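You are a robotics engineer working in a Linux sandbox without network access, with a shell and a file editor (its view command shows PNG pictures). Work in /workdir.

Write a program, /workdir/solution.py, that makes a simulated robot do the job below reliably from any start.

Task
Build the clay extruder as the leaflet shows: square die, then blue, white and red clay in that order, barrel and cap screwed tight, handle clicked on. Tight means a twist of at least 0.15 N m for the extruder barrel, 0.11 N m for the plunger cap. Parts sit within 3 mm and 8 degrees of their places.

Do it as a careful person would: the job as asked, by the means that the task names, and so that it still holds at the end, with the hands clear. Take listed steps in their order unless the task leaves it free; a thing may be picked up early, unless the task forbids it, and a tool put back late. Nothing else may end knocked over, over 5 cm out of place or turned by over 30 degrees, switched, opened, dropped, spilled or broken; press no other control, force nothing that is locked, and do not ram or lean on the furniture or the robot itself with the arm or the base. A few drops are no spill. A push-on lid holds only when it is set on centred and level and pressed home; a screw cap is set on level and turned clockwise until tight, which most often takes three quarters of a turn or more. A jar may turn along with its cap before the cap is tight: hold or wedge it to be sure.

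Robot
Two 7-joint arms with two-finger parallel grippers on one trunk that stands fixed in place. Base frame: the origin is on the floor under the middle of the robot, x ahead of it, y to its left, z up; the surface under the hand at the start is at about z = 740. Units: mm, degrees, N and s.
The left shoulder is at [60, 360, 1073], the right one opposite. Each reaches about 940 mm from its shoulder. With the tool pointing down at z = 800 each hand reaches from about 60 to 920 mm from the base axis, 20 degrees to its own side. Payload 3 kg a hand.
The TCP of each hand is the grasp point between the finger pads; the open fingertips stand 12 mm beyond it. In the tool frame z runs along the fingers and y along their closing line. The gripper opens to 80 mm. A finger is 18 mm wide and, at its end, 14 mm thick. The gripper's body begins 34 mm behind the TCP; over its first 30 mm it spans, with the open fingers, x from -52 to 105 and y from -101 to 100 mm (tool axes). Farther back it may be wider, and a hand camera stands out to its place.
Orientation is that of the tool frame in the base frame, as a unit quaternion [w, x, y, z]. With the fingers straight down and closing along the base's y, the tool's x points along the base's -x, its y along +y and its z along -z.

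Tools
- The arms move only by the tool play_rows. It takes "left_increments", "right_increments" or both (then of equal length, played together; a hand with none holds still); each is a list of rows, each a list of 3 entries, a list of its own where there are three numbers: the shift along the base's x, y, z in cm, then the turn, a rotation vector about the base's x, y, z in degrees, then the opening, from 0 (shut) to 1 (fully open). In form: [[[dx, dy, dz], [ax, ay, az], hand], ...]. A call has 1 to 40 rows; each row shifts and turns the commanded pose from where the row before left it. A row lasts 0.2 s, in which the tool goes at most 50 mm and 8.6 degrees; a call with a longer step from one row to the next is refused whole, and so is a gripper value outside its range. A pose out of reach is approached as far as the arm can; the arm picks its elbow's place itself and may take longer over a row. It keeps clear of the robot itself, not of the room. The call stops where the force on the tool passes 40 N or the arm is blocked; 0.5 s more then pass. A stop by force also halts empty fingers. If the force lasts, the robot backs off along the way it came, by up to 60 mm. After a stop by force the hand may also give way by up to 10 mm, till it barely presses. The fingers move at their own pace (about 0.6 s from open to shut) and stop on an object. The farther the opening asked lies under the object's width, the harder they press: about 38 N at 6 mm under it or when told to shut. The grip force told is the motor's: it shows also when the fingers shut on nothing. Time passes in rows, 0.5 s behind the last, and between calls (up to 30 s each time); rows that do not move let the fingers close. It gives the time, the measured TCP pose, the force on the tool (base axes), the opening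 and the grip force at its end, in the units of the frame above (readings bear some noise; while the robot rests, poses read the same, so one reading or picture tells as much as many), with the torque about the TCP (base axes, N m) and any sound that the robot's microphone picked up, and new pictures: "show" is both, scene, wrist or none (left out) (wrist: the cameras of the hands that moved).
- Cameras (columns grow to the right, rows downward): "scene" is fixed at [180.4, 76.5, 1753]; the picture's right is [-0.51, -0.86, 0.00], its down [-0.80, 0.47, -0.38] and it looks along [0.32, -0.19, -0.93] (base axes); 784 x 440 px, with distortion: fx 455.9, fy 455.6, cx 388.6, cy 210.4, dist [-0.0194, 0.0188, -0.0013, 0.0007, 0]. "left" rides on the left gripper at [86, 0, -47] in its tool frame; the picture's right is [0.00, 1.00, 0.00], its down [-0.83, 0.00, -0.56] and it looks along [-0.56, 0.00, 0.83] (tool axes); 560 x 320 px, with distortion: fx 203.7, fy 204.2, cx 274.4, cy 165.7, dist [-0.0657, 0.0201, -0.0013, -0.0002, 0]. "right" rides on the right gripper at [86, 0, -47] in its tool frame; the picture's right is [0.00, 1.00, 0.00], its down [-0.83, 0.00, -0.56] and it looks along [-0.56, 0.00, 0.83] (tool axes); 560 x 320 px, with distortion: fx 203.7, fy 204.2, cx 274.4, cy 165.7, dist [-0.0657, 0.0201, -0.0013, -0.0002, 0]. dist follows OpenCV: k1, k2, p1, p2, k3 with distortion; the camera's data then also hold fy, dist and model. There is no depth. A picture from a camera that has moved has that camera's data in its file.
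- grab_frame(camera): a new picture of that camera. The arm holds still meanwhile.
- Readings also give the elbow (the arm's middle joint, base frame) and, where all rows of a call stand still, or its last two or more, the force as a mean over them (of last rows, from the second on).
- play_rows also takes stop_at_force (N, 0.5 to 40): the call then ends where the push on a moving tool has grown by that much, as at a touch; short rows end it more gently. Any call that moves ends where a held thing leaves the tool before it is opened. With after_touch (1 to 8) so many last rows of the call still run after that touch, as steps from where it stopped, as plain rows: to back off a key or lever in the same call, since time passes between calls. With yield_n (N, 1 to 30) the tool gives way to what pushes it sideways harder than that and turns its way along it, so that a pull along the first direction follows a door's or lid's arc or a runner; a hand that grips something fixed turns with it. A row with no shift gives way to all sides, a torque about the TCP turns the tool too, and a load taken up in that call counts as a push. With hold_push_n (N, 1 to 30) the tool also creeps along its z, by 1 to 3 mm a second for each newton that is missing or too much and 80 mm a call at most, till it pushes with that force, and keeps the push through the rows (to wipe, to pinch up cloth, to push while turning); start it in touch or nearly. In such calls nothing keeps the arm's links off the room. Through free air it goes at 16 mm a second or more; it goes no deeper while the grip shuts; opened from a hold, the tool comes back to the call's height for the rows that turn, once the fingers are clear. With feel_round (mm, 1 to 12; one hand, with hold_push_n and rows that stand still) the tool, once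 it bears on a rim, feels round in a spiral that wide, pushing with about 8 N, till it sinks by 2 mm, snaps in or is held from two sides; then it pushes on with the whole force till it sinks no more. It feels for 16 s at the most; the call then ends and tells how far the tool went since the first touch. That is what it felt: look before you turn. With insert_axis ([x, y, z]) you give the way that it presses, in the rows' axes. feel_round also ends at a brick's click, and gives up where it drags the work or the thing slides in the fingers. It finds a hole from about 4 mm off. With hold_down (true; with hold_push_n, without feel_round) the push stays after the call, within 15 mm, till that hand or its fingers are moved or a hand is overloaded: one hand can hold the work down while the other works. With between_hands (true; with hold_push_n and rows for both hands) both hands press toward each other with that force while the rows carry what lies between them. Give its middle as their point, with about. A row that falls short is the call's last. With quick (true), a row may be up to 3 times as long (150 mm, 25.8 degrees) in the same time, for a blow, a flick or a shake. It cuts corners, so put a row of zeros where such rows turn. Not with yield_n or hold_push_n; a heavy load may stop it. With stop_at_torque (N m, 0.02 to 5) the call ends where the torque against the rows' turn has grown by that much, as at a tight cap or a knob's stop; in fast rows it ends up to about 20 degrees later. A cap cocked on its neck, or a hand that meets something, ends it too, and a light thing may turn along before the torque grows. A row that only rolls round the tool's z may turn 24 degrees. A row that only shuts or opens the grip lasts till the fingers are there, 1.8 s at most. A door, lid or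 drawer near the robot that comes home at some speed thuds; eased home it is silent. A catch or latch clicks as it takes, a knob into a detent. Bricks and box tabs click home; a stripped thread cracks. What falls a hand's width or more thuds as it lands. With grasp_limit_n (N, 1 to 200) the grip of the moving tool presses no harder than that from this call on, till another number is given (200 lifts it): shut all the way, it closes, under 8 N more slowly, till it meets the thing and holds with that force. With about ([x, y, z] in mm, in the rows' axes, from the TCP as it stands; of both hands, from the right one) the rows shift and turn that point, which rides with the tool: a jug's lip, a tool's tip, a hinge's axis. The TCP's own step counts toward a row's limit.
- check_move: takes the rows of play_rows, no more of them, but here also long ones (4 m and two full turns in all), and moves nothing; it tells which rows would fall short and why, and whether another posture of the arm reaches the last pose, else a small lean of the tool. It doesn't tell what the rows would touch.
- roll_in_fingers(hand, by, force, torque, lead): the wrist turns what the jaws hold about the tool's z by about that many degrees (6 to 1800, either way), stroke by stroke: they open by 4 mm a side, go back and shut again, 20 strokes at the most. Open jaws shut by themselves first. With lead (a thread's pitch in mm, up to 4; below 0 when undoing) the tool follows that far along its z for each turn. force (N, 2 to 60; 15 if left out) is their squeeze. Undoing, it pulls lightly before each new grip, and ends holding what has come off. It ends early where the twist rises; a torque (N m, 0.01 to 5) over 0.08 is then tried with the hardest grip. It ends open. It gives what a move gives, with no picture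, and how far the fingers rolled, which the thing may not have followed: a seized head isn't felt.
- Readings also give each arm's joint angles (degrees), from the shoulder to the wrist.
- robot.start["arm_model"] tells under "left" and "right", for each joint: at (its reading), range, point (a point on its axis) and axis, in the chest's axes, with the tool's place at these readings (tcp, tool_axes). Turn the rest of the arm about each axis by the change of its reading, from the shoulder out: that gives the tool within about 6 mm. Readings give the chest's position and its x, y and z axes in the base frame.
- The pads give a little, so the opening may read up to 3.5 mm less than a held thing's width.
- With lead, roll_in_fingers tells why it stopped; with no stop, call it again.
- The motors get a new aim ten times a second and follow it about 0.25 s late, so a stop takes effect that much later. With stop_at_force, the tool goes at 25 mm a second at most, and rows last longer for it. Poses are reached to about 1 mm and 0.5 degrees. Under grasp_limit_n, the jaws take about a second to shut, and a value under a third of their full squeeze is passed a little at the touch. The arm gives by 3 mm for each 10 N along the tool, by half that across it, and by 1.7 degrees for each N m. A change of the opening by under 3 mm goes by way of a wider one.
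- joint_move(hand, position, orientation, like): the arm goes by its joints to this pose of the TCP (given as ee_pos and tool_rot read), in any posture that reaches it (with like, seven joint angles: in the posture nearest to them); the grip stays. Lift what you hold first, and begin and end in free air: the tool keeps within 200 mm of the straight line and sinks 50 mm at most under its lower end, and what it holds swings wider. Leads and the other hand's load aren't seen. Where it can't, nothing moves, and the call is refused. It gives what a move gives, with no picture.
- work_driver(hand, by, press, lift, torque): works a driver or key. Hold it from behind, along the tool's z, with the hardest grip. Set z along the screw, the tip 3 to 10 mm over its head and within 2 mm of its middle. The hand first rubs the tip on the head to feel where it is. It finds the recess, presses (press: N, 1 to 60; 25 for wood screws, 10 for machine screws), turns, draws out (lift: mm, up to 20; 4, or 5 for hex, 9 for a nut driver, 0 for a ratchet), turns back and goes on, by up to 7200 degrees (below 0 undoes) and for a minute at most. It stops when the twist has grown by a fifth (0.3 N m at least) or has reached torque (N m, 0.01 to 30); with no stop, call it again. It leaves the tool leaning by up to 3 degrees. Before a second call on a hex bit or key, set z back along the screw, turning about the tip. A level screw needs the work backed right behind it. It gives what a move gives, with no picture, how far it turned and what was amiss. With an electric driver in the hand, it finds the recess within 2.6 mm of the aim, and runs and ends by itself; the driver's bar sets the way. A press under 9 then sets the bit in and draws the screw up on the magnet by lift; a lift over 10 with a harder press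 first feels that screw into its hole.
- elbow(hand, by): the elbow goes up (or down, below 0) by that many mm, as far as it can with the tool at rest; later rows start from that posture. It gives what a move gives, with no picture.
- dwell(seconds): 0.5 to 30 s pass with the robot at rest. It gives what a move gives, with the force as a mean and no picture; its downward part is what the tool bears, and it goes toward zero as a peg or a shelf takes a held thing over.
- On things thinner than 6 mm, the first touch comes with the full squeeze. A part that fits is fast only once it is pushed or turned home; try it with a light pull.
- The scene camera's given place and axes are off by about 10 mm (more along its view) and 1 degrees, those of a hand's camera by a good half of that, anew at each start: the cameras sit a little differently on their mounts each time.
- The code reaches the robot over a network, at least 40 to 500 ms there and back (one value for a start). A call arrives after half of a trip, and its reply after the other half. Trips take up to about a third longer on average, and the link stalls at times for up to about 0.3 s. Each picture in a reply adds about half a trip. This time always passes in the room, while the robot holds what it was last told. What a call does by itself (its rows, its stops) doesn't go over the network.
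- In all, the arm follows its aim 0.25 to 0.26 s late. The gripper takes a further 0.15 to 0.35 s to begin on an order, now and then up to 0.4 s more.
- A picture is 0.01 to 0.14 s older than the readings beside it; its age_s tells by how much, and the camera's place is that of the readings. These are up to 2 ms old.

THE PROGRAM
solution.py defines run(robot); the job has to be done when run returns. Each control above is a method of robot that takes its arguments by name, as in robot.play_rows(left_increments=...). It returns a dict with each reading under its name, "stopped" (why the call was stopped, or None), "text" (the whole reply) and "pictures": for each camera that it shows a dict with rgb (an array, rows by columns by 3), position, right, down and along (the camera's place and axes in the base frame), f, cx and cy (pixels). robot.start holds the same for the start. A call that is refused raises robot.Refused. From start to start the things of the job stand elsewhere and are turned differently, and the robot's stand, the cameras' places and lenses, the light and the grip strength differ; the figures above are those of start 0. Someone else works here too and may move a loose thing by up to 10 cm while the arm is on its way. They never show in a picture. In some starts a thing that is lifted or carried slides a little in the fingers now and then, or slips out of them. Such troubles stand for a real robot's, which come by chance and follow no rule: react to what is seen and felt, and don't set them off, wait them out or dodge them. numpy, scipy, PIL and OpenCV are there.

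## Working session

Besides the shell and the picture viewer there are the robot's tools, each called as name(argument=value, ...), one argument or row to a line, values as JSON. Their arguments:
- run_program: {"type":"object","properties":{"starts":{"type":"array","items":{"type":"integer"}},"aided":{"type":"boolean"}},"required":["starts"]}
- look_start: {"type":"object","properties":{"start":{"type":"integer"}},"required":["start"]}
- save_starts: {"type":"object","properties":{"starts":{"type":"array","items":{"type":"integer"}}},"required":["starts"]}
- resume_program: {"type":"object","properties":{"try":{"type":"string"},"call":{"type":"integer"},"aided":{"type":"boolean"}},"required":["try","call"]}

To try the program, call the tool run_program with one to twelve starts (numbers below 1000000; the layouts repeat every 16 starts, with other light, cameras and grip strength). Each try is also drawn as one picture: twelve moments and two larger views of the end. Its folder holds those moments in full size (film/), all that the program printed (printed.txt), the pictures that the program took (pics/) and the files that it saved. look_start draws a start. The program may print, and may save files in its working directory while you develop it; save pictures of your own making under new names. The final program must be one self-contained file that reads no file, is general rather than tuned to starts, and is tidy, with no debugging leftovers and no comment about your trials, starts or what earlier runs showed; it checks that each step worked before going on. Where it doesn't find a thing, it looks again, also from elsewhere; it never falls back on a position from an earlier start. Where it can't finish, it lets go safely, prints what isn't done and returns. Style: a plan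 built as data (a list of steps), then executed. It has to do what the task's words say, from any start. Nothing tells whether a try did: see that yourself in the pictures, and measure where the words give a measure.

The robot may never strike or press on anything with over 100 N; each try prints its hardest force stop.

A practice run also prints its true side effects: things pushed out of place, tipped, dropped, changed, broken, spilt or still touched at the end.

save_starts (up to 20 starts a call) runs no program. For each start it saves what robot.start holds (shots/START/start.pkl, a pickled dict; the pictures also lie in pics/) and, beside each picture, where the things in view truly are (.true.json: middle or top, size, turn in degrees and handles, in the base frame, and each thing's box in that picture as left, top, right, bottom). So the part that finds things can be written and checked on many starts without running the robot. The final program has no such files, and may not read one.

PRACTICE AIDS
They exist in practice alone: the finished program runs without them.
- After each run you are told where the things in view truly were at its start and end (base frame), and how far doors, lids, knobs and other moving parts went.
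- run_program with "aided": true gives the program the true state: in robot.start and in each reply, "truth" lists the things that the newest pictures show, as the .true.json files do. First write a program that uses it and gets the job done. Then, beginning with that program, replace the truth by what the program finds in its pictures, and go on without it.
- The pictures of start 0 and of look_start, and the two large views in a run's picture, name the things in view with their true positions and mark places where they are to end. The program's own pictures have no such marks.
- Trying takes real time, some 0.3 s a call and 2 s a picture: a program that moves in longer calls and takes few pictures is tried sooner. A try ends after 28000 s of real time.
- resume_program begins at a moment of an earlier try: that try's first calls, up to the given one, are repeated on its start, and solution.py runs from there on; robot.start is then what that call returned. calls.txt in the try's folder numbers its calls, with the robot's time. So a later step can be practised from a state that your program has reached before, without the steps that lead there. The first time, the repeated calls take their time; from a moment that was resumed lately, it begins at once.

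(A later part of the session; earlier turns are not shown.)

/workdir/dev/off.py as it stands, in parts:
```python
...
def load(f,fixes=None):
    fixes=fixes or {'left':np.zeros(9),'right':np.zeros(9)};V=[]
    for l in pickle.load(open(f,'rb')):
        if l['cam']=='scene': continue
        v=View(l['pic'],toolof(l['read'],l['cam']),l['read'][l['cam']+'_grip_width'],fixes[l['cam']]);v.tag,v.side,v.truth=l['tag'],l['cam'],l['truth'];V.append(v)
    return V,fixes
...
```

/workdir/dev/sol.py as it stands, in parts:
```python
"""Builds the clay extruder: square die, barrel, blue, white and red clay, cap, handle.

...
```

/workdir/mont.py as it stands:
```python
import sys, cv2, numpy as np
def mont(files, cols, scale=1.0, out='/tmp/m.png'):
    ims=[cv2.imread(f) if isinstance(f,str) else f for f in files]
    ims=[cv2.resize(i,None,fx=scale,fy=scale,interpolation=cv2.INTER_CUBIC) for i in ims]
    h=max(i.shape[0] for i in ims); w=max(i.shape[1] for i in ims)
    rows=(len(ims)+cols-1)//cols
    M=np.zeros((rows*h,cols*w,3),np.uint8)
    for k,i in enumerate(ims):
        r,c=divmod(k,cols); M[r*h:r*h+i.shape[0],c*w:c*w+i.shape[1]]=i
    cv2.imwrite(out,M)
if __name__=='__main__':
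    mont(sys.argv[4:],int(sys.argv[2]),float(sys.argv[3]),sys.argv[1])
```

```bash
cd /workdir && for r in 027_start64 027_start67 027_start69; do echo == $r; awk '/held handle/{p=1} p' runs/$r/out.txt | cut -c1-230 | sed "s/the commanded pose.*one//; s/'insert_axis.*\]}//"; done
```

```text
== 027_start64
## held handle [ 559.7  -79.9 1001.9] 90
[282] 666s play r 6 {'stop_at_force': 6} [559.9, -79.0, 989.1] F [0.3, 0.6, -0.4] Tz -0.02 w 18.9 E -297 
[283] 666s play r 1  [559.3, -80.4, 989.1] F [-0.1, -0.3, -0.9] Tz 0.01 w 18.9 E -297 
[284] 667s play r 1  [559.1, -79.9, 989.1] F [-0.1, -0.5, 0.7] Tz -0.01 w 18.9 E -296 
[285] 668s play r 1  [559.7, -80.3, 989.0] F [-0.1, 0.4, 0.7] Tz 0.03 w 18.9 E -296 
[286] 669s play r 1 {'stop_at_force': 4} [559.0, -78.8, 986.9] F [0.4, -1.1, -0.2] Tz 0.0 w 18.9 E -295 
[287] 669s play r 1 {'stop_at_force': 4} [559.5, -80.0, 983.7] F [0.4, -0.4, -0.4] Tz -0.04 w 18.9 E -294 
[288] 670s play r 1 {'stop_at_force': 4} [559.4, -80.1, 981.2] F [-0.7, -0.5, 0.0] Tz 0.02 w 18.9 E -294 
[289] 671s play r 1 {'stop_at_force': 4} [560.2, -79.5, 978.4] F [-0.9, -0.7, -0.9] Tz -0.01 w 18.9 E -288 
[290] 672s play r 1 {'stop_at_force': 4} [560.1, -79.9, 975.6] F [-1.4, -1.2, -1.2] Tz 0.02 w 18.9 E -289 {'stopped': "stopped in row 1 (right hand): the force on the tool changed by as much as was asked; the commanded pose now li
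## feed handle True 9.4 of 10.5 [ 0.5 -0.1]
[291] 674s play r 4 {'hold_push_n': 12,  [560.1, -79.8, 975.5] F [-3.9, -2.3, 11.0] Tz 0.03 w 18.9 E -288 
[292] 675s play r 3  [560.1, -79.8, 975.5] F [-3.4, -5.5, 9.0] Tz 0.0 w 18.9 E -288 
[293] 676s play r 3  [560.0, -79.8, 975.6] F [-0.1, -3.6, 6.5] Tz 0.01 w 18.9 E -292 
[294] 677s play r 3  [560.1, -79.7, 975.6] F [-2.9, -4.4, 5.2] Tz 0.02 w 18.9 E -292 
[295] 678s play r 3  [560.0, -79.8, 975.6] F [0.0, -1.3, 0.1] Tz -0.04 w 18.9 E -292 
[296] 679s play r 3  [560.0, -79.9, 975.6] F [0.2, 0.9, -3.4] Tz 0.0 w 18.9 E -292 
[297] 681s play r 3  [559.5, -79.8, 978.7] F [1.2, 0.7, -0.3] Tz 0.0 w 18.9 E -291 {'heard': 'pop'}
## pull 3.2 [ 1.2  0.7 -0.3]
[298] 682s play r 3 {'stop_at_force': 6} [559.8, -80.0, 989.3] F [0.3, -0.1, 0.1] Tz -0.02 w 18.9 E -294 
[299] 683s play r 1 {'stop_at_force': 4} [559.1, -79.0, 987.2] F [0.6, -0.3, 0.1] Tz -0.04 w 18.9 E -294 
[300] 683s play r 1 {'stop_at_force': 4} [560.0, -80.0, 984.9] F [0.0, -0.5, -0.4] Tz -0.02 w 18.9 E -293 
[301] 684s play r 1 {'stop_at_force': 4} [560.1, -80.6, 982.1] F [-0.1, 0.6, -0.1] Tz -0.01 w 18.9 E -294 
[302] 685s play r 1 {'stop_at_force': 4} [560.1, -79.7, 979.8] F [-0.2, 1.0, -0.1] Tz -0.03 w 18.9 E -292 
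[303] 686s play r 1 {'stop_at_force': 4} [559.5, -79.9, 977.1] F [0.9, 0.2, 0.7] Tz 0.01 w 18.9 E -291 
[304] 686s play r 1 {'stop_at_force': 4} [559.4, -79.4, 976.3] F [3.0, -0.8, 2.9] Tz 0.01 w 18.9 E -292 
[305] 687s play r 1 {'stop_at_force': 4} [559.9, -79.7, 975.2] F [1.4, -1.7, 5.3] Tz -0.02 w 18.9 E -289 {'heard': 'snap'}
## feed handle True 9.8 of 10.5 [0.4 0.1]
[306] 689s play r 4 {'hold_push_n': 20,  [560.0, -79.6, 975.1] F [-2.9, -5.9, 19.9] Tz 0.05 w 18.9 E -289 
[307] 690s play r 3  [560.1, -79.5, 974.8] F [-1.2, -4.2, 16.9] Tz -0.01 w 18.9 E -293 
[308] 691s play r 3  [560.0, -79.6, 974.7] F [0.4, -3.1, 13.1] Tz -0.02 w 18.9 E -293 
[309] 692s play r 3  [560.0, -79.5, 974.8] F [0.2, -4.1, 8.9] Tz -0.01 w 18.9 E -293 
[310] 693s play r 3  [559.9, -79.6, 974.7] F [1.3, -1.2, 6.2] Tz 0.0 w 18.9 E -295 
[311] 694s play r 3  [559.8, -79.6, 974.8] F [4.1, -4.0, 4.2] Tz 0.03 w 18.9 E -292 
[312] 696s play r 3  [559.8, -79.6, 974.8] F [5.9, -2.6, -0.1] Tz 0.0 w 18.9 E -292 
[313] 697s play r 3  [559.9, -79.6, 974.8] F [3.5, -1.7, -2.0] Tz 0.02 w 18.9 E -290 
[314] 698s play r 3  [559.9, -79.6, 974.8] F [3.2, -1.0, -1.6] Tz 0.0 w 18.9 E -290 
[315] 699s play r 3  [559.8, -79.7, 974.8] F [5.2, 1.1, -5.2] Tz 0.02 w 18.9 E -292 
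## pull -0.3 [ 5.2  1.1 -5.2]
[316] 701s play r 3 {'grasp_limit_n': 200} [560.0, -79.7, 974.7] F [0.0, 0.0, -1.2] Tz -0.01 w 35.9 E -291 
[317] 703s play r 3 {'grasp_limit_n': 200} [560.0, -79.7, 974.7] F [-0.4, 0.7, 0.3] Tz 0.01 w 79.9 E -291 
[318] 705s join r 0  [565.7, -77.8, 1037.5] F [-1.1, -0.3, 0.0] Tz -0.04 w 79.9 E -300 
[319] PIC right [('tee hand', [560.0, -80.0, 967.0], -90.0, 0)]
[320] 708s join r 0  [560.7, -86.1, 1037.4] F [-1.0, 0.4, -0.2] Tz 0.01 w 79.9 E -301 
[321] PIC right []
## on stand handle [ 0.3 -0.3 -2.2] tilt 1.0 yaw 0.1 0.94
[322] 714s join r 0  [420.2, -385.5, 1089.7] F [0.2, 0.0, 0.6] Tz 0.03 w 79.9 E -352 
== 027_start67
## held handle [610.1 -29.  998.2] 90
[479] 965s play r 5 {'stop_at_force': 6} [608.4, -30.8, 992.2] F [-0.8, -0.1, 0.0] Tz 0.0 w 19.1 E -273 
[480] 966s play r 1  [610.1, -29.8, 992.2] F [-0.1, -0.1, -0.1] Tz -0.02 w 19.1 E -270 
[481] 967s play r 1  [609.7, -30.9, 992.2] F [-0.1, 0.3, -0.4] Tz 0.0 w 19.1 E -274 
[482] 968s play r 1  [609.7, -30.4, 992.0] F [-1.0, -0.1, -0.6] Tz 0.0 w 19.1 E -274 
[483] 968s play r 1 {'stop_at_force': 4} [609.0, -30.9, 989.5] F [0.0, -0.2, -0.5] Tz 0.01 w 19.1 E -268 
[484] 969s play r 1 {'stop_at_force': 4} [609.4, -29.6, 987.1] F [0.3, -0.5, -0.3] Tz 0.0 w 19.1 E -268 
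[485] 970s play r 1 {'stop_at_force': 4} [609.3, -31.0, 984.9] F [0.5, -0.6, -0.1] Tz 0.0 w 19.1 E -270 
[486] 971s play r 1 {'stop_at_force': 4} [609.7, -29.9, 982.4] F [-0.2, -0.7, -0.8] Tz -0.05 w 19.1 E -271 
[487] 972s play r 1 {'stop_at_force': 4} [609.7, -30.3, 979.3] F [0.6, -0.3, 0.0] Tz 0.01 w 19.1 E -271 
[488] 973s play r 1 {'stop_at_force': 4} [609.3, -30.6, 977.6] F [0.9, 0.3, 2.1] Tz -0.05 w 19.1 E -272 
## feed handle False 10.1 of 10.5 [-0.3 -0.2]
[489] 974s play r 4 {'hold_push_n': 12,  [610.0, -30.7, 976.5] F [0.8, 0.3, 11.1] Tz 0.0 w 19.1 E -268 {'heard': 'snap'}
[490] 975s play r 3  [610.0, -30.7, 976.5] F [1.2, 0.8, 9.0] Tz 0.0 w 19.1 E -268 
[491] 977s play r 3  [609.9, -30.7, 976.5] F [1.5, 0.9, 7.2] Tz 0.01 w 19.1 E -270 
[492] 978s play r 3  [609.9, -30.8, 976.5] F [3.2, 1.4, 4.4] Tz -0.03 w 19.1 E -270 
[493] 979s play r 3  [609.9, -30.9, 976.5] F [3.7, 1.3, 2.1] Tz 0.0 w 19.1 E -270 
[494] 980s play r 3  [609.9, -30.9, 976.5] F [4.3, 1.7, -1.5] Tz -0.03 w 19.1 E -271 
[495] 982s play r 3  [609.9, -30.9, 976.5] F [4.7, 1.5, -3.3] Tz -0.04 w 19.1 E -271 
[496] 983s play r 3  [609.9, -30.9, 976.5] F [7.1, 2.4, -5.8] Tz -0.06 w 19.1 E -271 
## pull 0.0 [ 7.1  2.4 -5.8]
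[497] 985s play r 3 {'grasp_limit_n': 200} [610.0, -30.9, 976.4] F [-0.7, 0.5, -0.3] Tz 0.0 w 36.1 E -269 
[498] 987s play r 3 {'grasp_limit_n': 200} [610.0, -30.9, 976.5] F [-0.1, -0.4, -0.7] Tz 0.05 w 79.5 E -269 
[499] 989s join r 0  [607.3, -32.3, 1042.9] F [-0.4, -0.3, -0.2] Tz -0.02 w 79.5 E -269 
[500] PIC right [('tee hand', [610.0, -30.0, 967.0], 90.0, 0)]
[501] 992s join r 0  [606.8, -27.0, 1043.5] F [-0.2, 0.0, -0.2] Tz 0.0 w 79.5 E -270 
[502] PIC right []
## on stand handle [-0.3 -0.2 -2.2] tilt 0.9 yaw 0.2 0.98
[503] 998s join r 0  [419.8, -385.5, 1090.3] F [-0.7, -0.6, -0.5] Tz 0.07 w 79.5 E -353 
== 027_start69
## held handle [ 610.2  -30.3 1001.7] 90
[301] 688s play r 6 {'stop_at_force': 6} [610.3, -29.7, 989.9] F [0.0, 0.1, -1.2] Tz -0.01 w 19.0 E -262 
[302] 688s play r 1  [610.4, -29.7, 988.5] F [0.7, 0.1, 0.5] Tz -0.02 w 19.0 E -262 
[303] 689s play r 1 {'stop_at_force': 4} [609.8, -30.9, 986.2] F [-0.1, 0.5, -0.1] Tz 0.01 w 19.0 E -262 
[304] 690s play r 1 {'stop_at_force': 4} [610.2, -29.5, 983.2] F [-1.6, -0.4, 0.8] Tz -0.02 w 19.0 E -264 
[305] 691s play r 1 {'stop_at_force': 4} [610.2, -30.1, 980.0] F [-0.4, -0.4, -0.2] Tz 0.03 w 19.0 E -263 
[306] 692s play r 1 {'stop_at_force': 4} [610.1, -30.2, 977.9] F [-0.3, 0.3, 0.7] Tz 0.0 w 19.0 E -261 
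[307] 692s play r 1 {'stop_at_force': 4} [610.7, -30.0, 976.7] F [-0.4, -0.6, 2.4] Tz -0.01 w 19.0 E -262 
[308] 693s play r 1 {'stop_at_force': 4} [610.2, -30.1, 975.8] F [-1.8, 0.0, -0.3] Tz 0.02 w 19.0 E -262 {'stopped': "stopped in row 1 (right hand): the force on the tool changed by as much as was asked; the commanded pose now lie
## feed handle True 8.5 of 10.5 [-0.1 -0. ]
[309] 695s play r 4 {'hold_push_n': 12,  [610.2, -30.1, 975.8] F [-6.6, -2.3, 12.7] Tz 0.0 w 19.0 E -262 
[310] 696s play r 3  [610.2, -30.1, 975.8] F [-6.4, -2.5, 11.5] Tz 0.0 w 19.0 E -262 
[311] 697s play r 3  [610.1, -30.1, 975.8] F [-4.0, -1.0, 7.4] Tz 0.03 w 19.0 E -262 
[312] 698s play r 3  [610.2, -30.0, 975.8] F [-5.3, -3.2, 6.1] Tz 0.06 w 19.0 E -262 
[313] 700s play r 3  [610.1, -30.1, 975.8] F [-1.9, -1.3, 3.7] Tz 0.03 w 19.0 E -263 
[314] 701s play r 3  [610.1, -30.1, 975.8] F [-2.1, -1.7, 1.5] Tz 0.0 w 19.0 E -261 
[315] 702s play r 3  [610.1, -30.1, 975.8] F [-2.1, -2.9, -2.6] Tz 0.0 w 19.0 E -261 
[316] 703s play r 3  [610.1, -30.1, 975.8] F [-2.1, -2.2, -5.4] Tz 0.0 w 19.0 E -261 
## pull 0.0 [-2.1 -2.2 -5.4]
[317] 705s play r 3 {'grasp_limit_n': 200} [610.1, -30.2, 975.8] F [0.5, 0.3, -0.1] Tz -0.01 w 35.9 E -261 
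[318] 707s play r 3 {'grasp_limit_n': 200} [610.1, -30.2, 975.8] F [0.2, 0.7, 0.5] Tz -0.02 w 79.7 E -261 
[319] 709s join r 0  [608.9, -26.5, 1040.6] F [-0.1, 0.1, -0.5] Tz 0.03 w 79.7 E -264 
[320] PIC right [('tee hand', [610.0, -30.0, 967.0], 90.0, 0)]
[321] 712s join r 0  [614.4, -28.9, 1041.3] F [0.2, 0.5, 0.9] Tz -0.01 w 79.7 E -267 
[322] PIC right []
## on stand handle [ 0.4 -0.4 -1.6] tilt 0.8 yaw -0.2 0.97
[323] 717s join r 0  [420.0, -385.2, 1090.3] F [0.4, -0.3, 0.6] Tz -0.01 w 79.7 E -354 
```

```bash
cd /workdir && for r in runs/02[0-7]_start*; do echo -n "${r:5}: "; awk '/held handle/{p=1} p' $r/out.txt | grep -oE "'heard': '[a-z, ]*'|## pull.*|hold_push_n': [0-9]+|TROUBLE.*" | tr '\n' ' ' | sed "s/'heard': //g; s/hold_push_n': /P/g"; echo; done; grep -ho "'heard': '[a-z, ]*'" runs/0*/out.txt | sort | uniq -c
```

```text
020_start34: 'snap' P12 ## pull 0.0 [-0.5  0.7 -5.8] 
020_start39: 'snap' P12 ## pull -0.1 [ 2.3  6.2 -4.5] 
020_start41: 'snap' P12 ## pull 0.1 [-1.   2.2 -7.2] 
020_start47: P6 'thud' P6 'snap' P12 ## pull 0.0 [ 2.6  5.2 -5.2] 
021_start33: 'snap' P12 ## pull -0.1 [ 3.1  4.9 -4.7] 
021_start40: P12 'snap' 'pop' ## pull 3.1 [-0.1  0.3 -0.3] P20 'snap' ## pull 0.0 [ 0.6  3.1 -6.9] 
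021_start45: 'snap' P12 ## pull 0.0 [ 2.1  4.6 -4.8] 
021_start46: 
022_start36: 'snap' P12 ## pull -0.1 [-1.  -2.7 -4.9] 
022_start37: 'snap' P12 'pop' ## pull 3.1 [ 3.4  2.4 -1.5] 'snap' P20 ## pull 0.0 [ 3.4  0.1 -5.1] 
022_start38: 'snap' P12 ## pull 0.1 [-0.7 -0.1 -8.5] 'pop' 
022_start42: P6 'snap' P12 ## pull 0.0 [-0.1  0.5 -6.2] 
023_start43: 'snap' P12 ## pull -0.1 [ 8.6  2.  -5.6] 
023_start44: 'snap' P12 ## pull 0.1 [ 0.5  0.9 -5.1] 
023_start46: 'snap' P12 ## pull 0.1 [-0.3 -1.  -7. ] 'pop' 
023_start62: 'snap' P12 ## pull -0.1 [ 0.  -0.4 -5.9] 
024_start48: 'snap' P12 ## pull 0.0 [ 3.7 -0.4 -5.9] 
024_start53: 
025_start52: 
025_start59: 
026_start52: P12 'snap' ## pull 0.0 [-1.3 -2.8 -5.8] 
026_start59: 'snap' P12 ## pull 0.1 [-0.4  1.  -4.1] 
027_start64: 'snap' P12 'pop' ## pull 3.2 [ 1.2  0.7 -0.3] 'snap' P20 ## pull -0.3 [ 5.2  1.1 -5.2] 
027_start65: P6 'snap' P12 'pop' ## pull 3.4 [ 0.4  0.4 -0.1] 'snap' P20 ## pull 0.0 [ 3.4 -4.1 -5.7] 
027_start66: P6 P6 'thud' P6 'snap' P12 'pop' ## pull 5.9 [ 0.2  1.7 -0.8] 'snap' P20 ## pull 0.0 [ 0.9  3.9 -5.3] 
027_start67: P12 'snap' ## pull 0.0 [ 7.1  2.4 -5.8] 
027_start68: 'snap' P12 'pop' ## pull 4.0 [-1.4  0.6 -0.9] 'snap' P20 ## pull 0.0 [ 0.   0.4 -5.5] 
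027_start69: 'snap' P12 ## pull 0.0 [-2.1 -2.2 -5.4] 
027_start70: P12 'snap' 'pop' ## pull 5.0 [-0.4 -0.5  0.4] 'snap' P20 ## pull -0.1 [ 0.6 -2.7 -6.3] 
027_start71: 'snap' P12 ## pull 0.0 [-1.1  3.3 -4.6] 
      9 'heard': 'pop'
     35 'heard': 'snap'
     26 'heard': 'thud'
```

```bash
cd /workdir && for r in 022_start38; do echo == $r; awk '/held handle/{p=1} p' runs/$r/out.txt | sed "s/the commanded pose[^'\"]*//; s/'insert_axis.*\]}//; s/stopped in row.*asked//" | cut -c1-200 | tail -16; done;  for r in 027_start66 ; do echo == $r; awk '/STEP click/{p=1} p' runs/$r/out.txt | sed "s/the commanded pose[^'\"]*//; s/'insert_axis[^]]*\]}//; s/stopped in row.*asked//" | cut -c1-220 | head -90; done
```

```text
== 022_start38
[365] 788s play r 4 {'hold_push_n': 12,  [660.0, -29.7, 976.8] F [-4.0, -2.9, 11.9] Tz 0.0 w 68.9 E -253 
[366] 789s play r 3  [660.0, -29.7, 976.8] F [-1.9, -2.0, 9.9] Tz -0.01 w 68.9 E -253 
[367] 790s play r 3  [660.1, -29.7, 976.8] F [-4.3, -4.1, 9.6] Tz 0.0 w 68.9 E -253 
[368] 792s play r 3  [660.1, -29.7, 976.8] F [-4.0, -3.7, 5.6] Tz -0.01 w 68.9 E -253 
[369] 793s play r 3  [660.0, -29.7, 976.8] F [-1.5, -1.5, 3.7] Tz -0.01 w 68.9 E -255 
[370] 794s play r 3  [659.9, -29.8, 976.9] F [0.1, -1.1, -0.1] Tz 0.03 w 68.9 E -255 
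[371] 796s play r 3  [660.1, -29.7, 976.9] F [-2.6, -0.7, -2.7] Tz 0.0 w 68.9 E -255 
[372] 797s play r 3  [660.0, -29.8, 976.9] F [-0.7, -0.1, -8.5] Tz 0.02 w 68.9 E -256 
## pull 0.1 [-0.7 -0.1 -8.5]
[373] 798s play r 3 {'grasp_limit_n': 200} [660.5, -30.0, 980.0] F [0.0, 0.5, -0.5] Tz 0.03 w 79.7 E -256 {'heard': 'pop'}
[374] 801s join r 0  [661.8, -27.0, 1041.4] F [-0.4, 0.0, 0.3] Tz 0.0 w 79.7 E -258 
[375] PIC right [('tee hand', [660.0, -30.0, 968.0], 91.0, 0)]
[376] 804s join r 0  [662.9, -33.2, 1041.8] F [-0.1, 0.4, -0.1] Tz 0.02 w 79.7 E -259 
[377] PIC right []
## on stand handle [ 0.3 -0.3 -0.6] tilt 0.5 yaw 0.9 0.96
[378] 808s join r 0  [430.2, -349.6, 1080.4] F [0.4, -0.5, -0.1] Tz 0.01 w 79.7 E -360 
== 027_start66
## STEP click the handle on
[348] 805s play r 3  [708.6, -28.5, 969.1] F [0.0, -0.3, 0.1] Tz 0.0 w 52.6 E -233 
[349] 807s play r 3 {'grasp_limit_n': 200} [708.8, -29.0, 968.8] F [0.3, -0.1, 0.3] Tz -0.01 w 79.8 E -233 
[350] 809s join r 0  [562.9, -253.2, 968.5] F [-0.5, 0.4, -0.8] Tz -0.02 w 79.8 E -323 
[351] 811s play r 8  [562.4, -253.2, 819.9] F [-0.9, 0.2, 1.2] Tz 0.04 w 79.8 E -307 
[352] PIC right [('clay slu', [710.0, -30.0, 798.0], -84.0, 0), ('extruder', [710.0, -30.0, 840.0], -85.0, 0), ('plunger ', [710.0, -30.0, 925.0], 10.0, 0)]
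[353] 814s join r 0  [551.5, -269.3, 821.3] F [0.5, -0.8, -0.7] Tz 0.02 w 79.8 E -325 
[354] PIC right []
## examine handle [ 550.4 -269.5  749.5] 0 180 0.93
[355] 816s play r 3 {'grasp_limit_n': 200} [551.3, -269.0, 821.6] F [1.0, -0.1, 0.5] Tz -0.02 w 44.0 E -326 
[356] 823s join r 0  [550.1, -269.7, 786.5] F [0.9, 0.9, 0.7] Tz 0.01 w 44.0 E -318 
## way handle right 0.2 pitch 0 open 44.0 to [710. -30. 967.]
[357] PIC right []
## hover handle [ 0.6  0.6 -0. ] 0.92
[358] 824s play r 5 {'stop_at_force': 6} [550.6, -269.2, 763.2] F [-0.4, 0.5, -0.3] Tz -0.01 w 44.0 E -320 
[359] 825s play r 1 {'stop_at_force': 4} [550.6, -270.5, 760.3] F [-0.3, 0.3, -0.1] Tz 0.0 w 44.0 E -315 
[360] 826s play r 1 {'stop_at_force': 4} [550.8, -269.8, 757.8] F [-1.0, -0.7, 0.2] Tz 0.03 w 44.0 E -314 
[361] 827s play r 3 {'grasp_limit_n': 200} [550.2, -269.1, 757.6] F [-0.9, -0.8, 0.6] Tz 0.01 w 19.2 E -314 
[362] 829s play r 6 {'stop_at_force': 15} [550.2, -269.0, 788.2] F [0.1, 0.1, -0.4] Tz 0.0 w 19.2 E -320 
[363] 831s play r 5  [551.2, -269.7, 892.4] F [0.8, -0.2, -0.1] Tz -0.01 w 19.2 E -337 
[364] 834s join r 0  [710.1, -30.8, 1010.0] F [0.5, -1.0, -0.5] Tz 0.04 w 19.2 E -241 
[365] PIC right [('tee hand', [710.0, -31.0, 1002.0], -90.0, 0)]
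## in hand handle [ 1.6 -1.4  0.1] 0.63 16
## held handle [ 710.1  -30.4 1001.7] 90
[366] 836s play r 5 {'stop_at_force': 6} [710.3, -30.8, 989.6] F [-0.4, 0.0, 0.8] Tz 0.01 w 19.2 E -239 
[367] 837s play r 1 {'stop_at_force': 4} [709.7, -29.7, 987.5] F [0.2, -0.1, 0.0] Tz 0.0 w 19.2 E -238 
[368] 838s play r 1 {'stop_at_force': 4} [710.8, -31.1, 985.5] F [-0.7, -1.6, -0.6] Tz -0.01 w 19.2 E -238 
[369] 839s play r 1 {'stop_at_force': 4} [710.3, -30.1, 982.4] F [-0.3, -0.6, -0.2] Tz 0.03 w 19.2 E -239 
[370] 840s play r 1 {'stop_at_force': 4} [710.1, -30.2, 980.2] F [-0.1, 0.3, -0.2] Tz 0.01 w 19.2 E -239 
[371] 841s play r 1 {'stop_at_force': 4} [710.2, -30.2, 977.6] F [-0.2, -0.4, 0.8] Tz 0.01 w 19.2 E -236 
[372] 841s play r 1 {'stop_at_force': 4} [710.4, -30.1, 975.7] F [-0.5, 0.3, 2.3] Tz -0.02 w 19.2 E -236 
[373] 842s play r 1 {'stop_at_force': 4} [710.4, -30.2, 975.5] F [-0.7, 1.2, 4.0] Tz -0.01 w 19.2 E -236 {'heard': 'snap'}
[374] 843s play r 1 {'stop_at_force': 4} [710.1, -29.7, 974.8] F [-1.7, 2.3, 3.4] Tz -0.04 w 19.2 E -236 
## feed handle False 10.4 of 10.5 [-0.1  0.8]
[375] 844s play r 4 {'hold_push_n': 12,  [710.1, -29.6, 974.8] F [-3.4, 1.3, 10.5] Tz -0.01 w 19.2 E -236 
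[376] 845s play r 3  [710.1, -29.6, 974.8] F [-3.7, 0.9, 11.4] Tz 0.01 w 19.2 E -236 
[377] 847s play r 3  [709.9, -29.6, 974.8] F [1.2, 1.6, 8.7] Tz 0.02 w 19.2 E -236 
[378] 848s play r 3  [710.1, -29.6, 974.8] F [-1.6, 1.7, 5.6] Tz 0.06 w 19.2 E -236 
[379] 849s play r 3  [710.1, -29.6, 974.8] F [-1.8, 1.6, 4.2] Tz -0.01 w 19.2 E -236 
[380] 850s play r 3  [710.0, -29.7, 974.8] F [-0.8, 2.4, 0.8] Tz 0.02 w 19.2 E -236 
[381] 851s play r 3  [710.0, -29.8, 974.8] F [0.7, 2.5, -2.0] Tz 0.02 w 19.2 E -236 
[382] 852s play r 3  [710.0, -29.8, 974.8] F [1.5, 3.6, -3.8] Tz 0.0 w 19.2 E -236 
[383] 854s play r 3  [709.9, -29.9, 974.8] F [1.7, 3.7, -4.0] Tz 0.06 w 19.2 E -236 
[384] 855s play r 3  [709.9, -30.7, 980.7] F [0.2, 1.7, -0.8] Tz -0.03 w 19.2 E -240 {'heard': 'pop'}
## pull 5.9 [ 0.2  1.7 -0.8]
[385] 856s play r 3 {'stop_at_force': 6} [710.2, -30.9, 991.2] F [1.2, 1.2, -1.3] Tz 0.03 w 19.2 E -238 
[386] 857s play r 1  [710.5, -30.4, 989.1] F [0.1, -0.3, 0.9] Tz 0.01 w 19.2 E -237 
[387] 858s play r 1 {'stop_at_force': 4} [710.4, -30.8, 986.7] F [-0.5, 0.0, 0.3] Tz 0.0 w 19.2 E -240 
[388] 858s play r 1 {'stop_at_force': 4} [710.2, -29.9, 983.4] F [0.4, 0.2, -0.6] Tz -0.01 w 19.2 E -236 
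[389] 859s play r 1 {'stop_at_force': 4} [710.1, -29.9, 981.7] F [-0.5, 0.0, 0.1] Tz -0.01 w 19.2 E -237 
[390] 860s play r 1 {'stop_at_force': 4} [710.3, -30.4, 979.3] F [0.3, -0.2, -0.2] Tz -0.01 w 19.2 E -238 
[391] 861s play r 1 {'stop_at_force': 4} [710.2, -30.4, 976.6] F [0.3, 0.0, -1.2] Tz -0.03 w 19.2 E -237 
[392] 861s play r 1 {'stop_at_force': 4} [710.3, -30.3, 975.8] F [0.3, 1.7, 3.2] Tz -0.03 w 19.2 E -237 
[393] 862s play r 1 {'stop_at_force': 4} [710.0, -30.1, 974.7] F [-0.8, 3.2, 2.4] Tz 0.0 w 19.2 E -237 {'heard': 'snap'}
## feed handle False 10.5 of 10.5 [-0.3  0.4]
[394] 864s play r 4 {'hold_push_n': 20,  [710.2, -29.9, 974.6] F [-5.5, 0.3, 18.5] Tz -0.01 w 19.2 E -237 
[395] 865s play r 3  [710.1, -30.0, 974.6] F [-4.8, 0.2, 17.2] Tz -0.03 w 19.2 E -240 
[396] 866s play r 3  [710.2, -29.9, 974.6] F [-5.2, -0.7, 13.7] Tz 0.03 w 19.2 E -241 
[397] 867s play r 3  [710.2, -29.9, 974.6] F [-4.8, 0.5, 12.5] Tz 0.0 w 19.2 E -243 
[398] 868s play r 3  [710.1, -30.1, 974.6] F [-2.8, 0.6, 9.3] Tz -0.02 w 19.2 E -243 
[399] 870s play r 3  [710.1, -30.0, 974.6] F [-3.6, 0.2, 9.0] Tz 0.0 w 19.2 E -241 
[400] 871s play r 3  [710.1, -30.0, 974.6] F [-1.5, 0.5, 6.2] Tz 0.02 w 19.2 E -241 
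[401] 872s play r 3  [710.1, -30.1, 974.6] F [-1.1, 1.4, 3.7] Tz -0.02 w 19.2 E -241 
[402] 873s play r 3  [710.1, -30.1, 974.6] F [0.0, 3.1, 1.3] Tz 0.01 w 19.2 E -241 
[403] 874s play r 3  [710.0, -30.2, 974.6] F [0.3, 3.4, -1.1] Tz -0.02 w 19.2 E -241 
[404] 875s play r 3  [710.0, -30.2, 974.6] F [1.3, 3.3, -2.0] Tz -0.03 w 19.2 E -241 
[405] 876s play r 3  [710.0, -30.3, 974.6] F [0.9, 3.9, -5.3] Tz -0.04 w 19.2 E -241 
## pull 0.0 [ 0.9  3.9 -5.3]
[406] 878s play r 3 {'grasp_limit_n': 200} [710.0, -30.2, 974.6] F [0.7, 0.2, 0.3] Tz 0.01 w 35.7 E -241 
[407] 881s play r 3 {'grasp_limit_n': 200} [710.0, -30.2, 974.6] F [-0.5, -0.3, -0.1] Tz -0.03 w 80.3 E -241 
[408] 882s join r 0  [708.5, -30.1, 1040.5] F [-0.7, 1.2, -0.1] Tz 0.01 w 80.3 E -250 
[409] PIC right [('tee hand', [710.0, -30.0, 967.0], -90.0, 0)]
[410] 886s join r 0  [711.1, -29.4, 1041.0] F [0.7, 0.7, -0.2] Tz 0.01 w 80.3 E -243 
[411] PIC right []
## on stand handle [-0.3 -0.3 -1.4] tilt 0.4 yaw 0.2 0.89
[412] 891s join r 0  [420.0, -385.5, 1089.8] F [-0.1, 0.2, 0.2] Tz 0.02 w 80.3 E -351 
```

```bash
cd /workdir && for r in runs/02[2-7]_start*; do echo -n "${r:5}: "; grep -oE "\('square d', \[[^)]*\)|## in hand square.*|## hole.*|## way square die.*open|## examine square.*|## held square.*" $r/out.txt | sed "s/('square d', //; s/## //; s/square die//; s/array//g; s/\.0,/,/g; s/  */ /g" | tr '\n' '|' | cut -c1-420; echo; done
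```

```text
022_start36: [642, 211, 761.0], -91, 0)|examine [641.9 211. 761. ] 0 87 0.88|way right 3.5 pitch 8 open|[660, -79, 823.0], -88, 1)|in hand [1.9 0.8 0.9] 0.72 16|held [659.7 -79.7 824. ] 91|[660, -80, 785.0], -90, 0)|hole 0.96 [([ 0.5, 0.6, -0.6]), ([0.5, 0.5, 1. ]), ([ 0.5, 0.6, 88.9])]|[660, -80, 785.0], -91, 0)|

022_start37: [574, 220, 761.0], -96, 0)|examine [573.9 219.7 761. ] 0 -5 0.85|way right 1.5 pitch 0 open|[610, -30, 824.0], -91, 1)|in hand [ 1.2 0.4 -1.4] 0.88 1|held [610.5 -29.9 824.5] -1|[610, -29, 785.0], -97, 0)|hole 0.97 [([-0.6, 0.7, -7.3]), ([-0.6, 0.7, -0.8]), ([-0.6, 0.7, 82.1])]|

022_start38: [643, 189, 761.0], -79, 0)|examine [643. 188.8 761. ] 0 15 0.85|way right 1.8 pitch 7 open|[659, -31, 823.0], -93, 0)|in hand [ 2.2 -1.2 -8.6] 0.79 16|held [659. -30.1 823.3] -8|[660, -30, 785.0], -85, 0)|hole 0.97 [([-0.1, 0. , 3.1]), ([-0.1, 0. , 4. ]), ([-0.2, 0. , 90.6])]|[660, -30, 785.0], -86, 0)|[660, -30, 785.0], -87, 0)|

022_start42: [571, 201, 761.0], -112, 0)|examine [571.1 201.1 761. ] 0 68 0.9|way right 1.4 pitch 0 open|[568, 196, 761.0], -106, 0)|hole 0.13 [([-0.3, -0.1, 3. ]), ([-2.9, -1.1, 28.6]), ([-0.3, -0. , 91.3])]|examine [568.4 196.5 760.9] 0 -16 0.87|way right 1.4 pitch 0 open|[560, -80, 824.0], -90, 1)|in hand [ 0.8 -1.5 0.2] 0.84 1|held [559. -79.9 823.5] 1|[561, -80, 785.0], -91, 0)|hole 0.96 [([ 1. , 0.1, -0. ]), ([1. , 0.2, 1.5

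023_start43: [675, 109, 761.0], -91, 0)|examine [674.2 109.6 761. ] 0 179 0.85|way right 0.0 pitch 0 open|[660, -130, 824.0], -90, 1)|in hand [2.2 0.5 1.2] 0.85 16|held [ 659.6 -129.5 824.6] -178|[660, -129, 785.0], -92, 0)|hole 0.97 [([ 0.1, 0.3, -1.1]), ([ 0.1, 0.3, -0.4]), ([ 0.1, 0.4, 88.7])]|

023_start44: [456, 210, 761.0], -91, 0)|examine [456.1 210.6 761. ] 0 -178 0.89|way right 2.5 pitch 8 open|[561, -81, 822.0], -5, 1)|in hand [ 4. -1. -5.] 0.86 16|held [561.2 -80.9 821.7] -95|[560, -80, 785.0], -2, 0)|hole 0.97 [([-0.3, 0.3, -2.4]), ([-0.3, 0.3, -1.4]), ([-0.3, 0.4, 87.4])]|[560, -80, 785.0], -3, 0)|

023_start46: [560, 221, 761.0], -95, 0)|examine [560.1 221.7 761. ] 0 82 0.9|way right 3.2 pitch 7 open|[710, -29, 825.0], -87, 1)|in hand [0. 1.1 3.9] 0.77 1|held [709.9 -29. 824.6] 94|[710, -30, 785.0], -90, 0)|hole 0.97 [([ 0.4, 0.5, -0.1]), ([0.4, 0.5, 0.2]), ([ 0.4, 0.5, 89.9])]|[710, -30, 785.0], -91, 0)|

023_start62: [560, 221, 761.0], -95, 0)|examine [560.1 221.4 761. ] 0 -8 0.88|way right 2.9 pitch 7 open|[710, -31, 825.0], -87, 1)|in hand [0.5 0.4 2.9] 0.82 1|held [709.8 -31.1 824.8] 3|[710, -30, 785.0], -89, 0)|hole 0.96 [([0.1, 0.5, 0.2]), ([0.1, 0.5, 1.5]), ([ 0.1, 0.5, 89.5])]|[710, -30, 785.0], -90, 0)|[710, -30, 785.0], -91, 0)|

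024_start48: [506, 205, 761.0], -90, 0)|examine [505.5 204.9 761. ] 0 0 0.88|way right 1.8 pitch 0 open|[481, 199, 753.0], -90, 0)|hole 0.22 [([ 2. , -1.9, -5.2]), ([ 2.7, -0.4, 27.6]), ([ 3. , 0.3, 49.9])]|examine [480.7 199.1 753. ] 0 79 0.87|way right 4.4 pitch 0 open|[561, -79, 824.0], -78, 0)|in hand [1. 0. 8.9] 0.93 1|held [561.1 -78.9 824.3] 99|[560, -80, 785.0], -88, 0)|hole 0.97 [([0.2, 0.4, 1.9]), ([0.2, 0.4, 5. ]), ([ 

024_start53: [574, 220, 761.0], -96, 0)|examine [574.5 219.5 761.1] 0 -6 0.88|way right 1.5 pitch 0 open|[594, 236, 753.0], -96, 0)|hole 0.07 [([-0.1, -0. , 2. ]), ([-0.6, -0.2, 21. ]), ([-0.2, -0. , 72.6])]|examine [593.7 235.8 753. ] 0 -14 0.81|examine [593.7 236. 753. ] 0 -7 0.88|examine [593.6 236. 753. ] 0 -8 0.89|examine [593.5 236. 753.1] 0 -6 0.86|examine [593.5 236. 752.9] 0 -6 0.88|

025_start52: [642, 211, 761.0], -91, 0)|examine [641.7 211.6 760.8] 0 -3 0.87|way left 0.0 pitch 0 open|[660, -80, 826.0], -86, 0)|in hand [0.4 1.2 4.5] 0.9 1|held [659.9 -79.5 825.5] 5|[660, -80, 785.0], -90, 0)|hole 0.96 [([-0.1, -0.3, 0.6]), ([-0. , -0.2, 0.5]), ([-0.1, -0.2, 90.5])]|

025_start59: [675, 109, 761.0], -91, 0)|examine [674.7 109.6 760.9] 0 -5 0.87|way right 0.0 pitch 0 open|[661, -130, 826.0], -86, 0)|in hand [0.4 0.9 4.3] 0.83 1|held [ 660.9 -130. 825.6] 4|[660, -130, 785.0], -89, 0)|hole 0.97 [([-0.4, -0.4, 1.4]), ([-0.4, -0.5, 1.2]), ([-0.4, -0.4, 90.1])]|[661, -129, 785.0], 103, 0)|

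026_start52: [642, 211, 761.0], -91, 0)|examine [642. 211.4 760.9] 0 -2 0.88|way left 0.0 pitch 0 open|[660, -80, 826.0], -89, 0)|in hand [0.2 1. 0.4] 0.89 1|held [660.5 -80. 825.1] 0|[660, -80, 785.0], -90, 0)|hole 0.96 [([-0.1, 0.7, 0.4]), ([-0.1, 0.7, 0.9]), ([-0.1, 0.7, 90.2])]|[660, -79, 785.0], 115, 0)|

026_start59: [675, 109, 761.0], -91, 0)|examine [674.8 109.7 760.9] 0 -2 0.89|way left 0.0 pitch 0 open|[660, -130, 826.0], -90, 0)|in hand [ 0. 1. -0.9] 0.88 1|held [ 660.2 -129.9 824.9] -1|[660, -130, 785.0], -89, 0)|hole 0.97 [([-0.7, 0.1, 2.4]), ([-0.7, 0.1, 2.1]), ([-0.7, 0.2, 90.8])]|[660, -129, 785.0], 93, 0)|[660, -129, 785.0], 92, 0)|

027_start64: [506, 205, 761.0], -90, 0)|examine [505.7 205.4 761. ] 0 3 0.84|way left 0.1 pitch 0 open|[559, -82, 825.0], -93, 0)|in hand [ 1.1 0.8 -3.4] 0.86 1|held [559.1 -81.5 824.5] -3|[560, -80, 785.0], -91, 0)|hole 0.97 [([-0.1, 0.4, -1.5]), ([-0.1, 0.4, -0.9]), ([-0.1, 0.4, 88.4])]|[560, -80, 785.0], -92, 0)|

027_start65: [571, 251, 761.0], -89, 0)|examine [571.9 251.1 761. ] 0 86 0.8|way left 0.0 pitch 0 open|[612, -30, 824.0], -84, 1)|in hand [0.5 0.8 4.3] 0.83 1|held [612.2 -30.4 824.3] 94|[610, -29, 785.0], -88, 0)|hole 0.97 [([-1. , 1. , 3.1]), ([-1. , 1. , 4.5]), ([-0.9, 0.6, 53.7])]|[610, -29, 785.0], -89, 0)|[610, -29, 785.0], -90, 0)|

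027_start66: [574, 191, 761.0], -77, 0)|examine [574.6 191.2 761. ] 0 11 0.87|way left 0.0 pitch 0 open|[710, -29, 824.0], -88, 1)|in hand [0.8 0.2 0.6] 0.83 1|held [710.3 -29.5 824.2] 0|[710, -30, 785.0], -87, 0)|hole 0.97 [([-0.5, -0.4, 3.2]), ([-0.5, -0.4, 4.9]), ([-0.6, -0.4, 89.8])]|[710, -30, 785.0], -88, 0)|

027_start67: [521, 237, 761.0], -91, 0)|examine [520.5 237.7 760.9] 0 88 0.89|way left 0.0 pitch 0 open|[609, -29, 824.0], -89, 0)|in hand [ 1.9 0.5 -0.5] 0.86 1|held [609.1 -28.7 824.4] 89|[610, -30, 785.0], -88, 0)|hole 0.97 [([-0.3, 0.2, 2.2]), ([-0.3, 0.2, 2.7]), ([-0.3, 0.2, 91.7])]|[610, -30, 785.0], -89, 0)|

027_start68: [642, 211, 761.0], -91, 0)|examine [642.2 211.5 761. ] 0 0 0.91|way left 0.0 pitch 0 open|[660, -79, 824.0], -92, 0)|in hand [ 0.4 1.5 -3.3] 0.84 1|held [659.8 -79.3 824.3] -3|[660, -80, 785.0], -88, 0)|hole 0.97 [([-0.1, -0.1, 2.3]), ([-0.1, -0.2, 2.8]), ([-0.1, -0.1, 92.4])]|[661, -80, 785.0], -89, 0)|

027_start69: [574, 220, 761.0], -96, 0)|examine [575. 219.6 760.8] 0 -7 0.9|way left 0.0 pitch 0 open|[609, -30, 825.0], -89, 2)|in hand [ 0. 1.1 -1.7] 0.85 1|held [609.7 -30.1 824.7] -2|[610, -30, 785.0], -87, 0)|hole 0.97 [([-0.6, -0.3, 2.2]), ([-0.6, -0.3, 2.6]), ([-0.6, -0.3, 92.1])]|[610, -30, 785.0], -88, 0)|

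027_start70: [643, 189, 761.0], -79, 0)|examine [642.9 190. 760.8] 0 7 0.87|way left 0.0 pitch 0 open|[661, -30, 824.0], -86, 1)|in hand [1. 0.8 5.7] 0.8 1|held [661.1 -28.8 823.6] 6|[660, -29, 785.0], -101, 0)|hole 0.96 [([ 0.6, 0.7, -12.6]), ([ 0.3, 0.7, 12.1]), ([ 0.6, 0.7, 77.6])]|[660, -29, 785.0], -102, 0)|

027_start71: [763, 162, 761.0], -102, 0)|examine [763.5 163.1 761. ] 0 -10 0.84|way left 5.5 pitch 23 open|[760, 161, 761.0], -108, 0)|hole 0.03 [([-0.8, 0. , -2.1]), ([-0., -0., 30.]), ([-0.1, 0. , 59.9])]|examine [759.9 161.3 761. ] 0 -16 0.86|way left 6.3 pitch 22 open|[760, -128, 825.0], 178, 0)|in hand [ 0.8 -5.9 6.8] 0.7 16|held [ 760.7 -128.9 825.4] -83|[760, -130, 785.0], 174, 0)|hole 0.97 [([-0.2, -0.3, -5.6]), ([-0.2, -
```

```bash
cd /workdir && ls shots/0 shots/0/pics start0/pics; cat shots/0/pics/*scene*.true.json | head -c 2500; ls *.png dev/*.png /tmp/*.png 2>/dev/null | head -30
```

```text
shots/0:
pics
start.pkl

shots/0/pics:
000_left.json
000_left.png
000_left.true.json
000_right.json
000_right.png
000_right.true.json
000_scene.json
000_scene.png
000_scene.true.json

start0/pics:
000_left.json
000_left.png
000_right.json
000_right.png
000_scene.json
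000_scene.png
{"time_s": 0.0, "things": [{"name": "square die", "centre": [506.0, 205.0, 761.0], "size": [26.0, 26.0, 6.0], "yaw": -90.0, "tilt": 0, "foot_top_z": [758.0, 764.0], "box": [250, 281, 262, 293]}, {"name": "clay slug", "centre": [552.0, 22.0, 750.0], "size": [19.0, 19.0, 20.0], "yaw": -46.0, "tilt": 0, "foot_top_z": [740.0, 760.0], "box": [317, 226, 326, 237]}, {"name": "clay slug", "centre": [671.0, -256.0, 750.0], "size": [19.0, 19.0, 20.0], "yaw": -151.0, "tilt": 0, "foot_top_z": [740.0, 760.0], "box": [394, 136, 401, 146]}, {"name": "clay slug", "centre": [395.0, -43.0, 750.0], "size": [19.0, 19.0, 20.0], "yaw": -132.0, "tilt": 0, "foot_top_z": [740.0, 760.0], "box": [375, 269, 384, 280]}, {"name": "extruder barrel", "centre": [586.0, 119.0, 802.0], "size": [26.0, 25.0, 105.0], "yaw": -90.0, "tilt": 0, "foot_top_z": [750.0, 855.0], "box": [260, 218, 283, 245]}, {"name": "plunger cap", "centre": [612.0, -238.0, 781.0], "size": [36.0, 36.0, 83.0], "yaw": -78.0, "tilt": 0, "foot_top_z": [740.0, 823.0], "box": [396, 146, 411, 171]}, {"name": "tee handle", "centre": [416.0, -228.0, 750.0], "size": [70.0, 20.0, 20.0], "yaw": -84.0, "tilt": 0, "foot_top_z": [740.0, 760.0], "box": [431, 218, 456, 237]}, {"name": "small tile", "centre": [525.0, -300.0, 743.0], "size": [190.0, 75.0, 6.0], "yaw": -90.0, "tilt": 0, "foot_top_z": [740.0, 746.0], "box": [402, 152, 482, 210]}, {"name": "die board", "centre": [546.0, 149.0, 755.0], "size": [170.0, 150.0, 30.0], "yaw": -90.0, "tilt": 0, "foot_top_z": [740.0, 770.0], "box": [226, 217, 322, 308]}, {"name": "triangle die", "centre": [506.0, 148.0, 761.0], "size": [26.0, 26.0, 6.0], "yaw": -90.0, "tilt": 0, "foot_top_z": [758.0, 764.0], "box": [274, 268, 286, 280]}, {"name": "round die", "centre": [506.0, 91.0, 761.0], "size":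 [26.0, 26.0, 6.0], "yaw": -90.0, "tilt": 0, "foot_top_z": [758.0, 764.0], "box": [297, 256, 308, 267]}, {"name": "leaf rod", "centre": [525.0, 288.0, 763.0], "size": [27.0, 18.0, 34.0], "yaw": -103.0, "tilt": 0, "foot_top_z": [746.0, 780.0], "box": [209, 294, 226, 305]}, {"name": "leaf rod", "centre": [600.0, 347.0, 763.0], "size": [27.0, 18.0, 34.0], "yaw": -91.0, "tilt": 0, "foot_top_z": [746.0, 780.0], "box": [171, 277, 188, 288]}, {"name": "leaf rod", "centre": [525.0, 347.0, 763.0], "size": [27.0, 18.0, 34.0], "yaw": -80.0, "tilt": 0, "foot_top_z": [746.0, 780.0], "box": [184, 306, 201, 318]}, {"name": "filler rod", "centre": [605.0, 406.0, 763.0], "size": [14.0, 45.0, 34.0], "yaw": -90.0, "tilt":/tmp/a.png
/tmp/b.png
/tmp/m.png
```

View /workdir/start0/pics/000_scene.png

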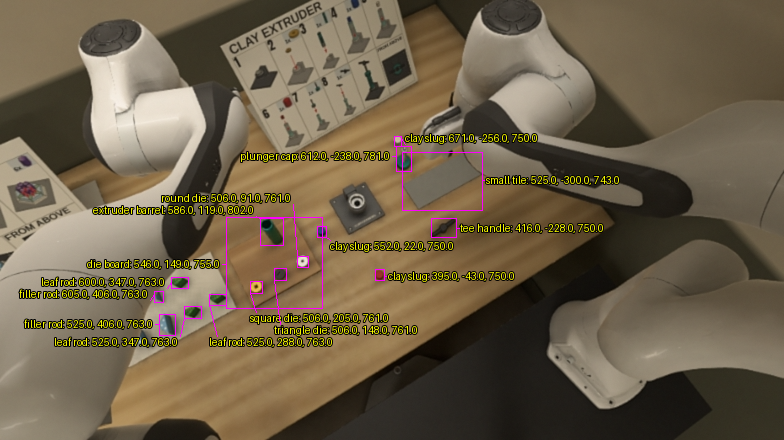

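```bash
cd /workdir && ls runs | head -8; ls runs/001_start0 runs/001_start0/pics runs/002_start0/pics runs/003_start0/pics 2>/dev/null | grep -v json | head -60
```

```text
002_start0
003_start0
004_start0
005_start0
006_start0
007_start0
007_start1
007_start2
```

```bash
cd /workdir && ls -R runs/002_start0 runs/003_start0 | head -60; ls; ls runs/027_start70 runs/027_start70/*/ | head -40
```

```text
runs/002_start0:
calls.txt
film.png
log.pkl
printed.txt
solution.py

runs/003_start0:
calls.txt
film.png
log.pkl
printed.txt
solution.py
dev
mont.py
pics
runs
shots
solution.py
src
start0
runs/027_start70:
calls.pkl
calls.txt
film
film.png
out.txt
pics
printed.txt
solution.py

runs/027_start70/film/:
00_0s.png
01_25s.png
02_54s.png
03_100s.png
04_128s.png
05_168s.png
06_212s.png
07_336s.png
08_417s.png
09_491s.png
10_666s.png
11_785s.png

runs/027_start70/pics/:
000_left.json
000_left.png
000_right.json
000_right.png
000_scene.json
000_scene.png
004_right.json
004_right.png
006_right.json
006_right.png
008_right.json
008_right.png
011_right.json
011_right.png
013_right.json
```

```bash
cd /workdir/dev && cat > t3.py <<'E'
from off import *
for r in ('002','003'):
    Lg=pickle.load(open(f'/workdir/runs/{r}_start0/log.pkl','rb'))
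    print(r,[(l['tag'],l['cam']) for l in Lg])
E
python t3.py; ls ../pics | head -30
```

```text
002 [('stand', 'right'), ('stand', 'right'), ('stand', 'right'), ('stand', 'right'), ('stand', 'right'), ('stand', 'right'), ('standtop', 'right'), ('cap', 'right'), ('cap', 'right'), ('handle', 'right'), ('leaflet', 'right'), ('leaflet', 'right'), ('leaflet', 'right'), ('leaflet', 'right'), ('leaflet', 'right'), ('leaflet', 'right'), ('barrel', 'left'), ('barreltop', 'left'), ('dies', 'left'), ('dies', 'left')]
003 [('stand', 'right'), ('stand', 'right'), ('stand', 'right'), ('stand', 'right'), ('stand', 'right'), ('stand', 'right'), ('stand', 'right'), ('stand', 'right'), ('hand', 'right'), ('hand', 'right'), ('hand', 'right'), ('shut', 'left'), ('hand', 'right'), ('', 'scene')]
```

```bash
cd /workdir/dev && cat > t3.py <<'E'
from off import *
Lg=pickle.load(open('/workdir/runs/002_start0/log.pkl','rb'))
ims=[np.asarray(l['pic']['rgb'])[...,::-1] for l in Lg if l['tag']=='leaflet']
cv2.imwrite('/tmp/m.png',cv2.resize(np.vstack([np.hstack(ims[:3]),np.hstack(ims[3:])]),None,fx=1.15,fy=1.15,interpolation=cv2.INTER_CUBIC))
E
python t3.py
```

```text
(no output)
```

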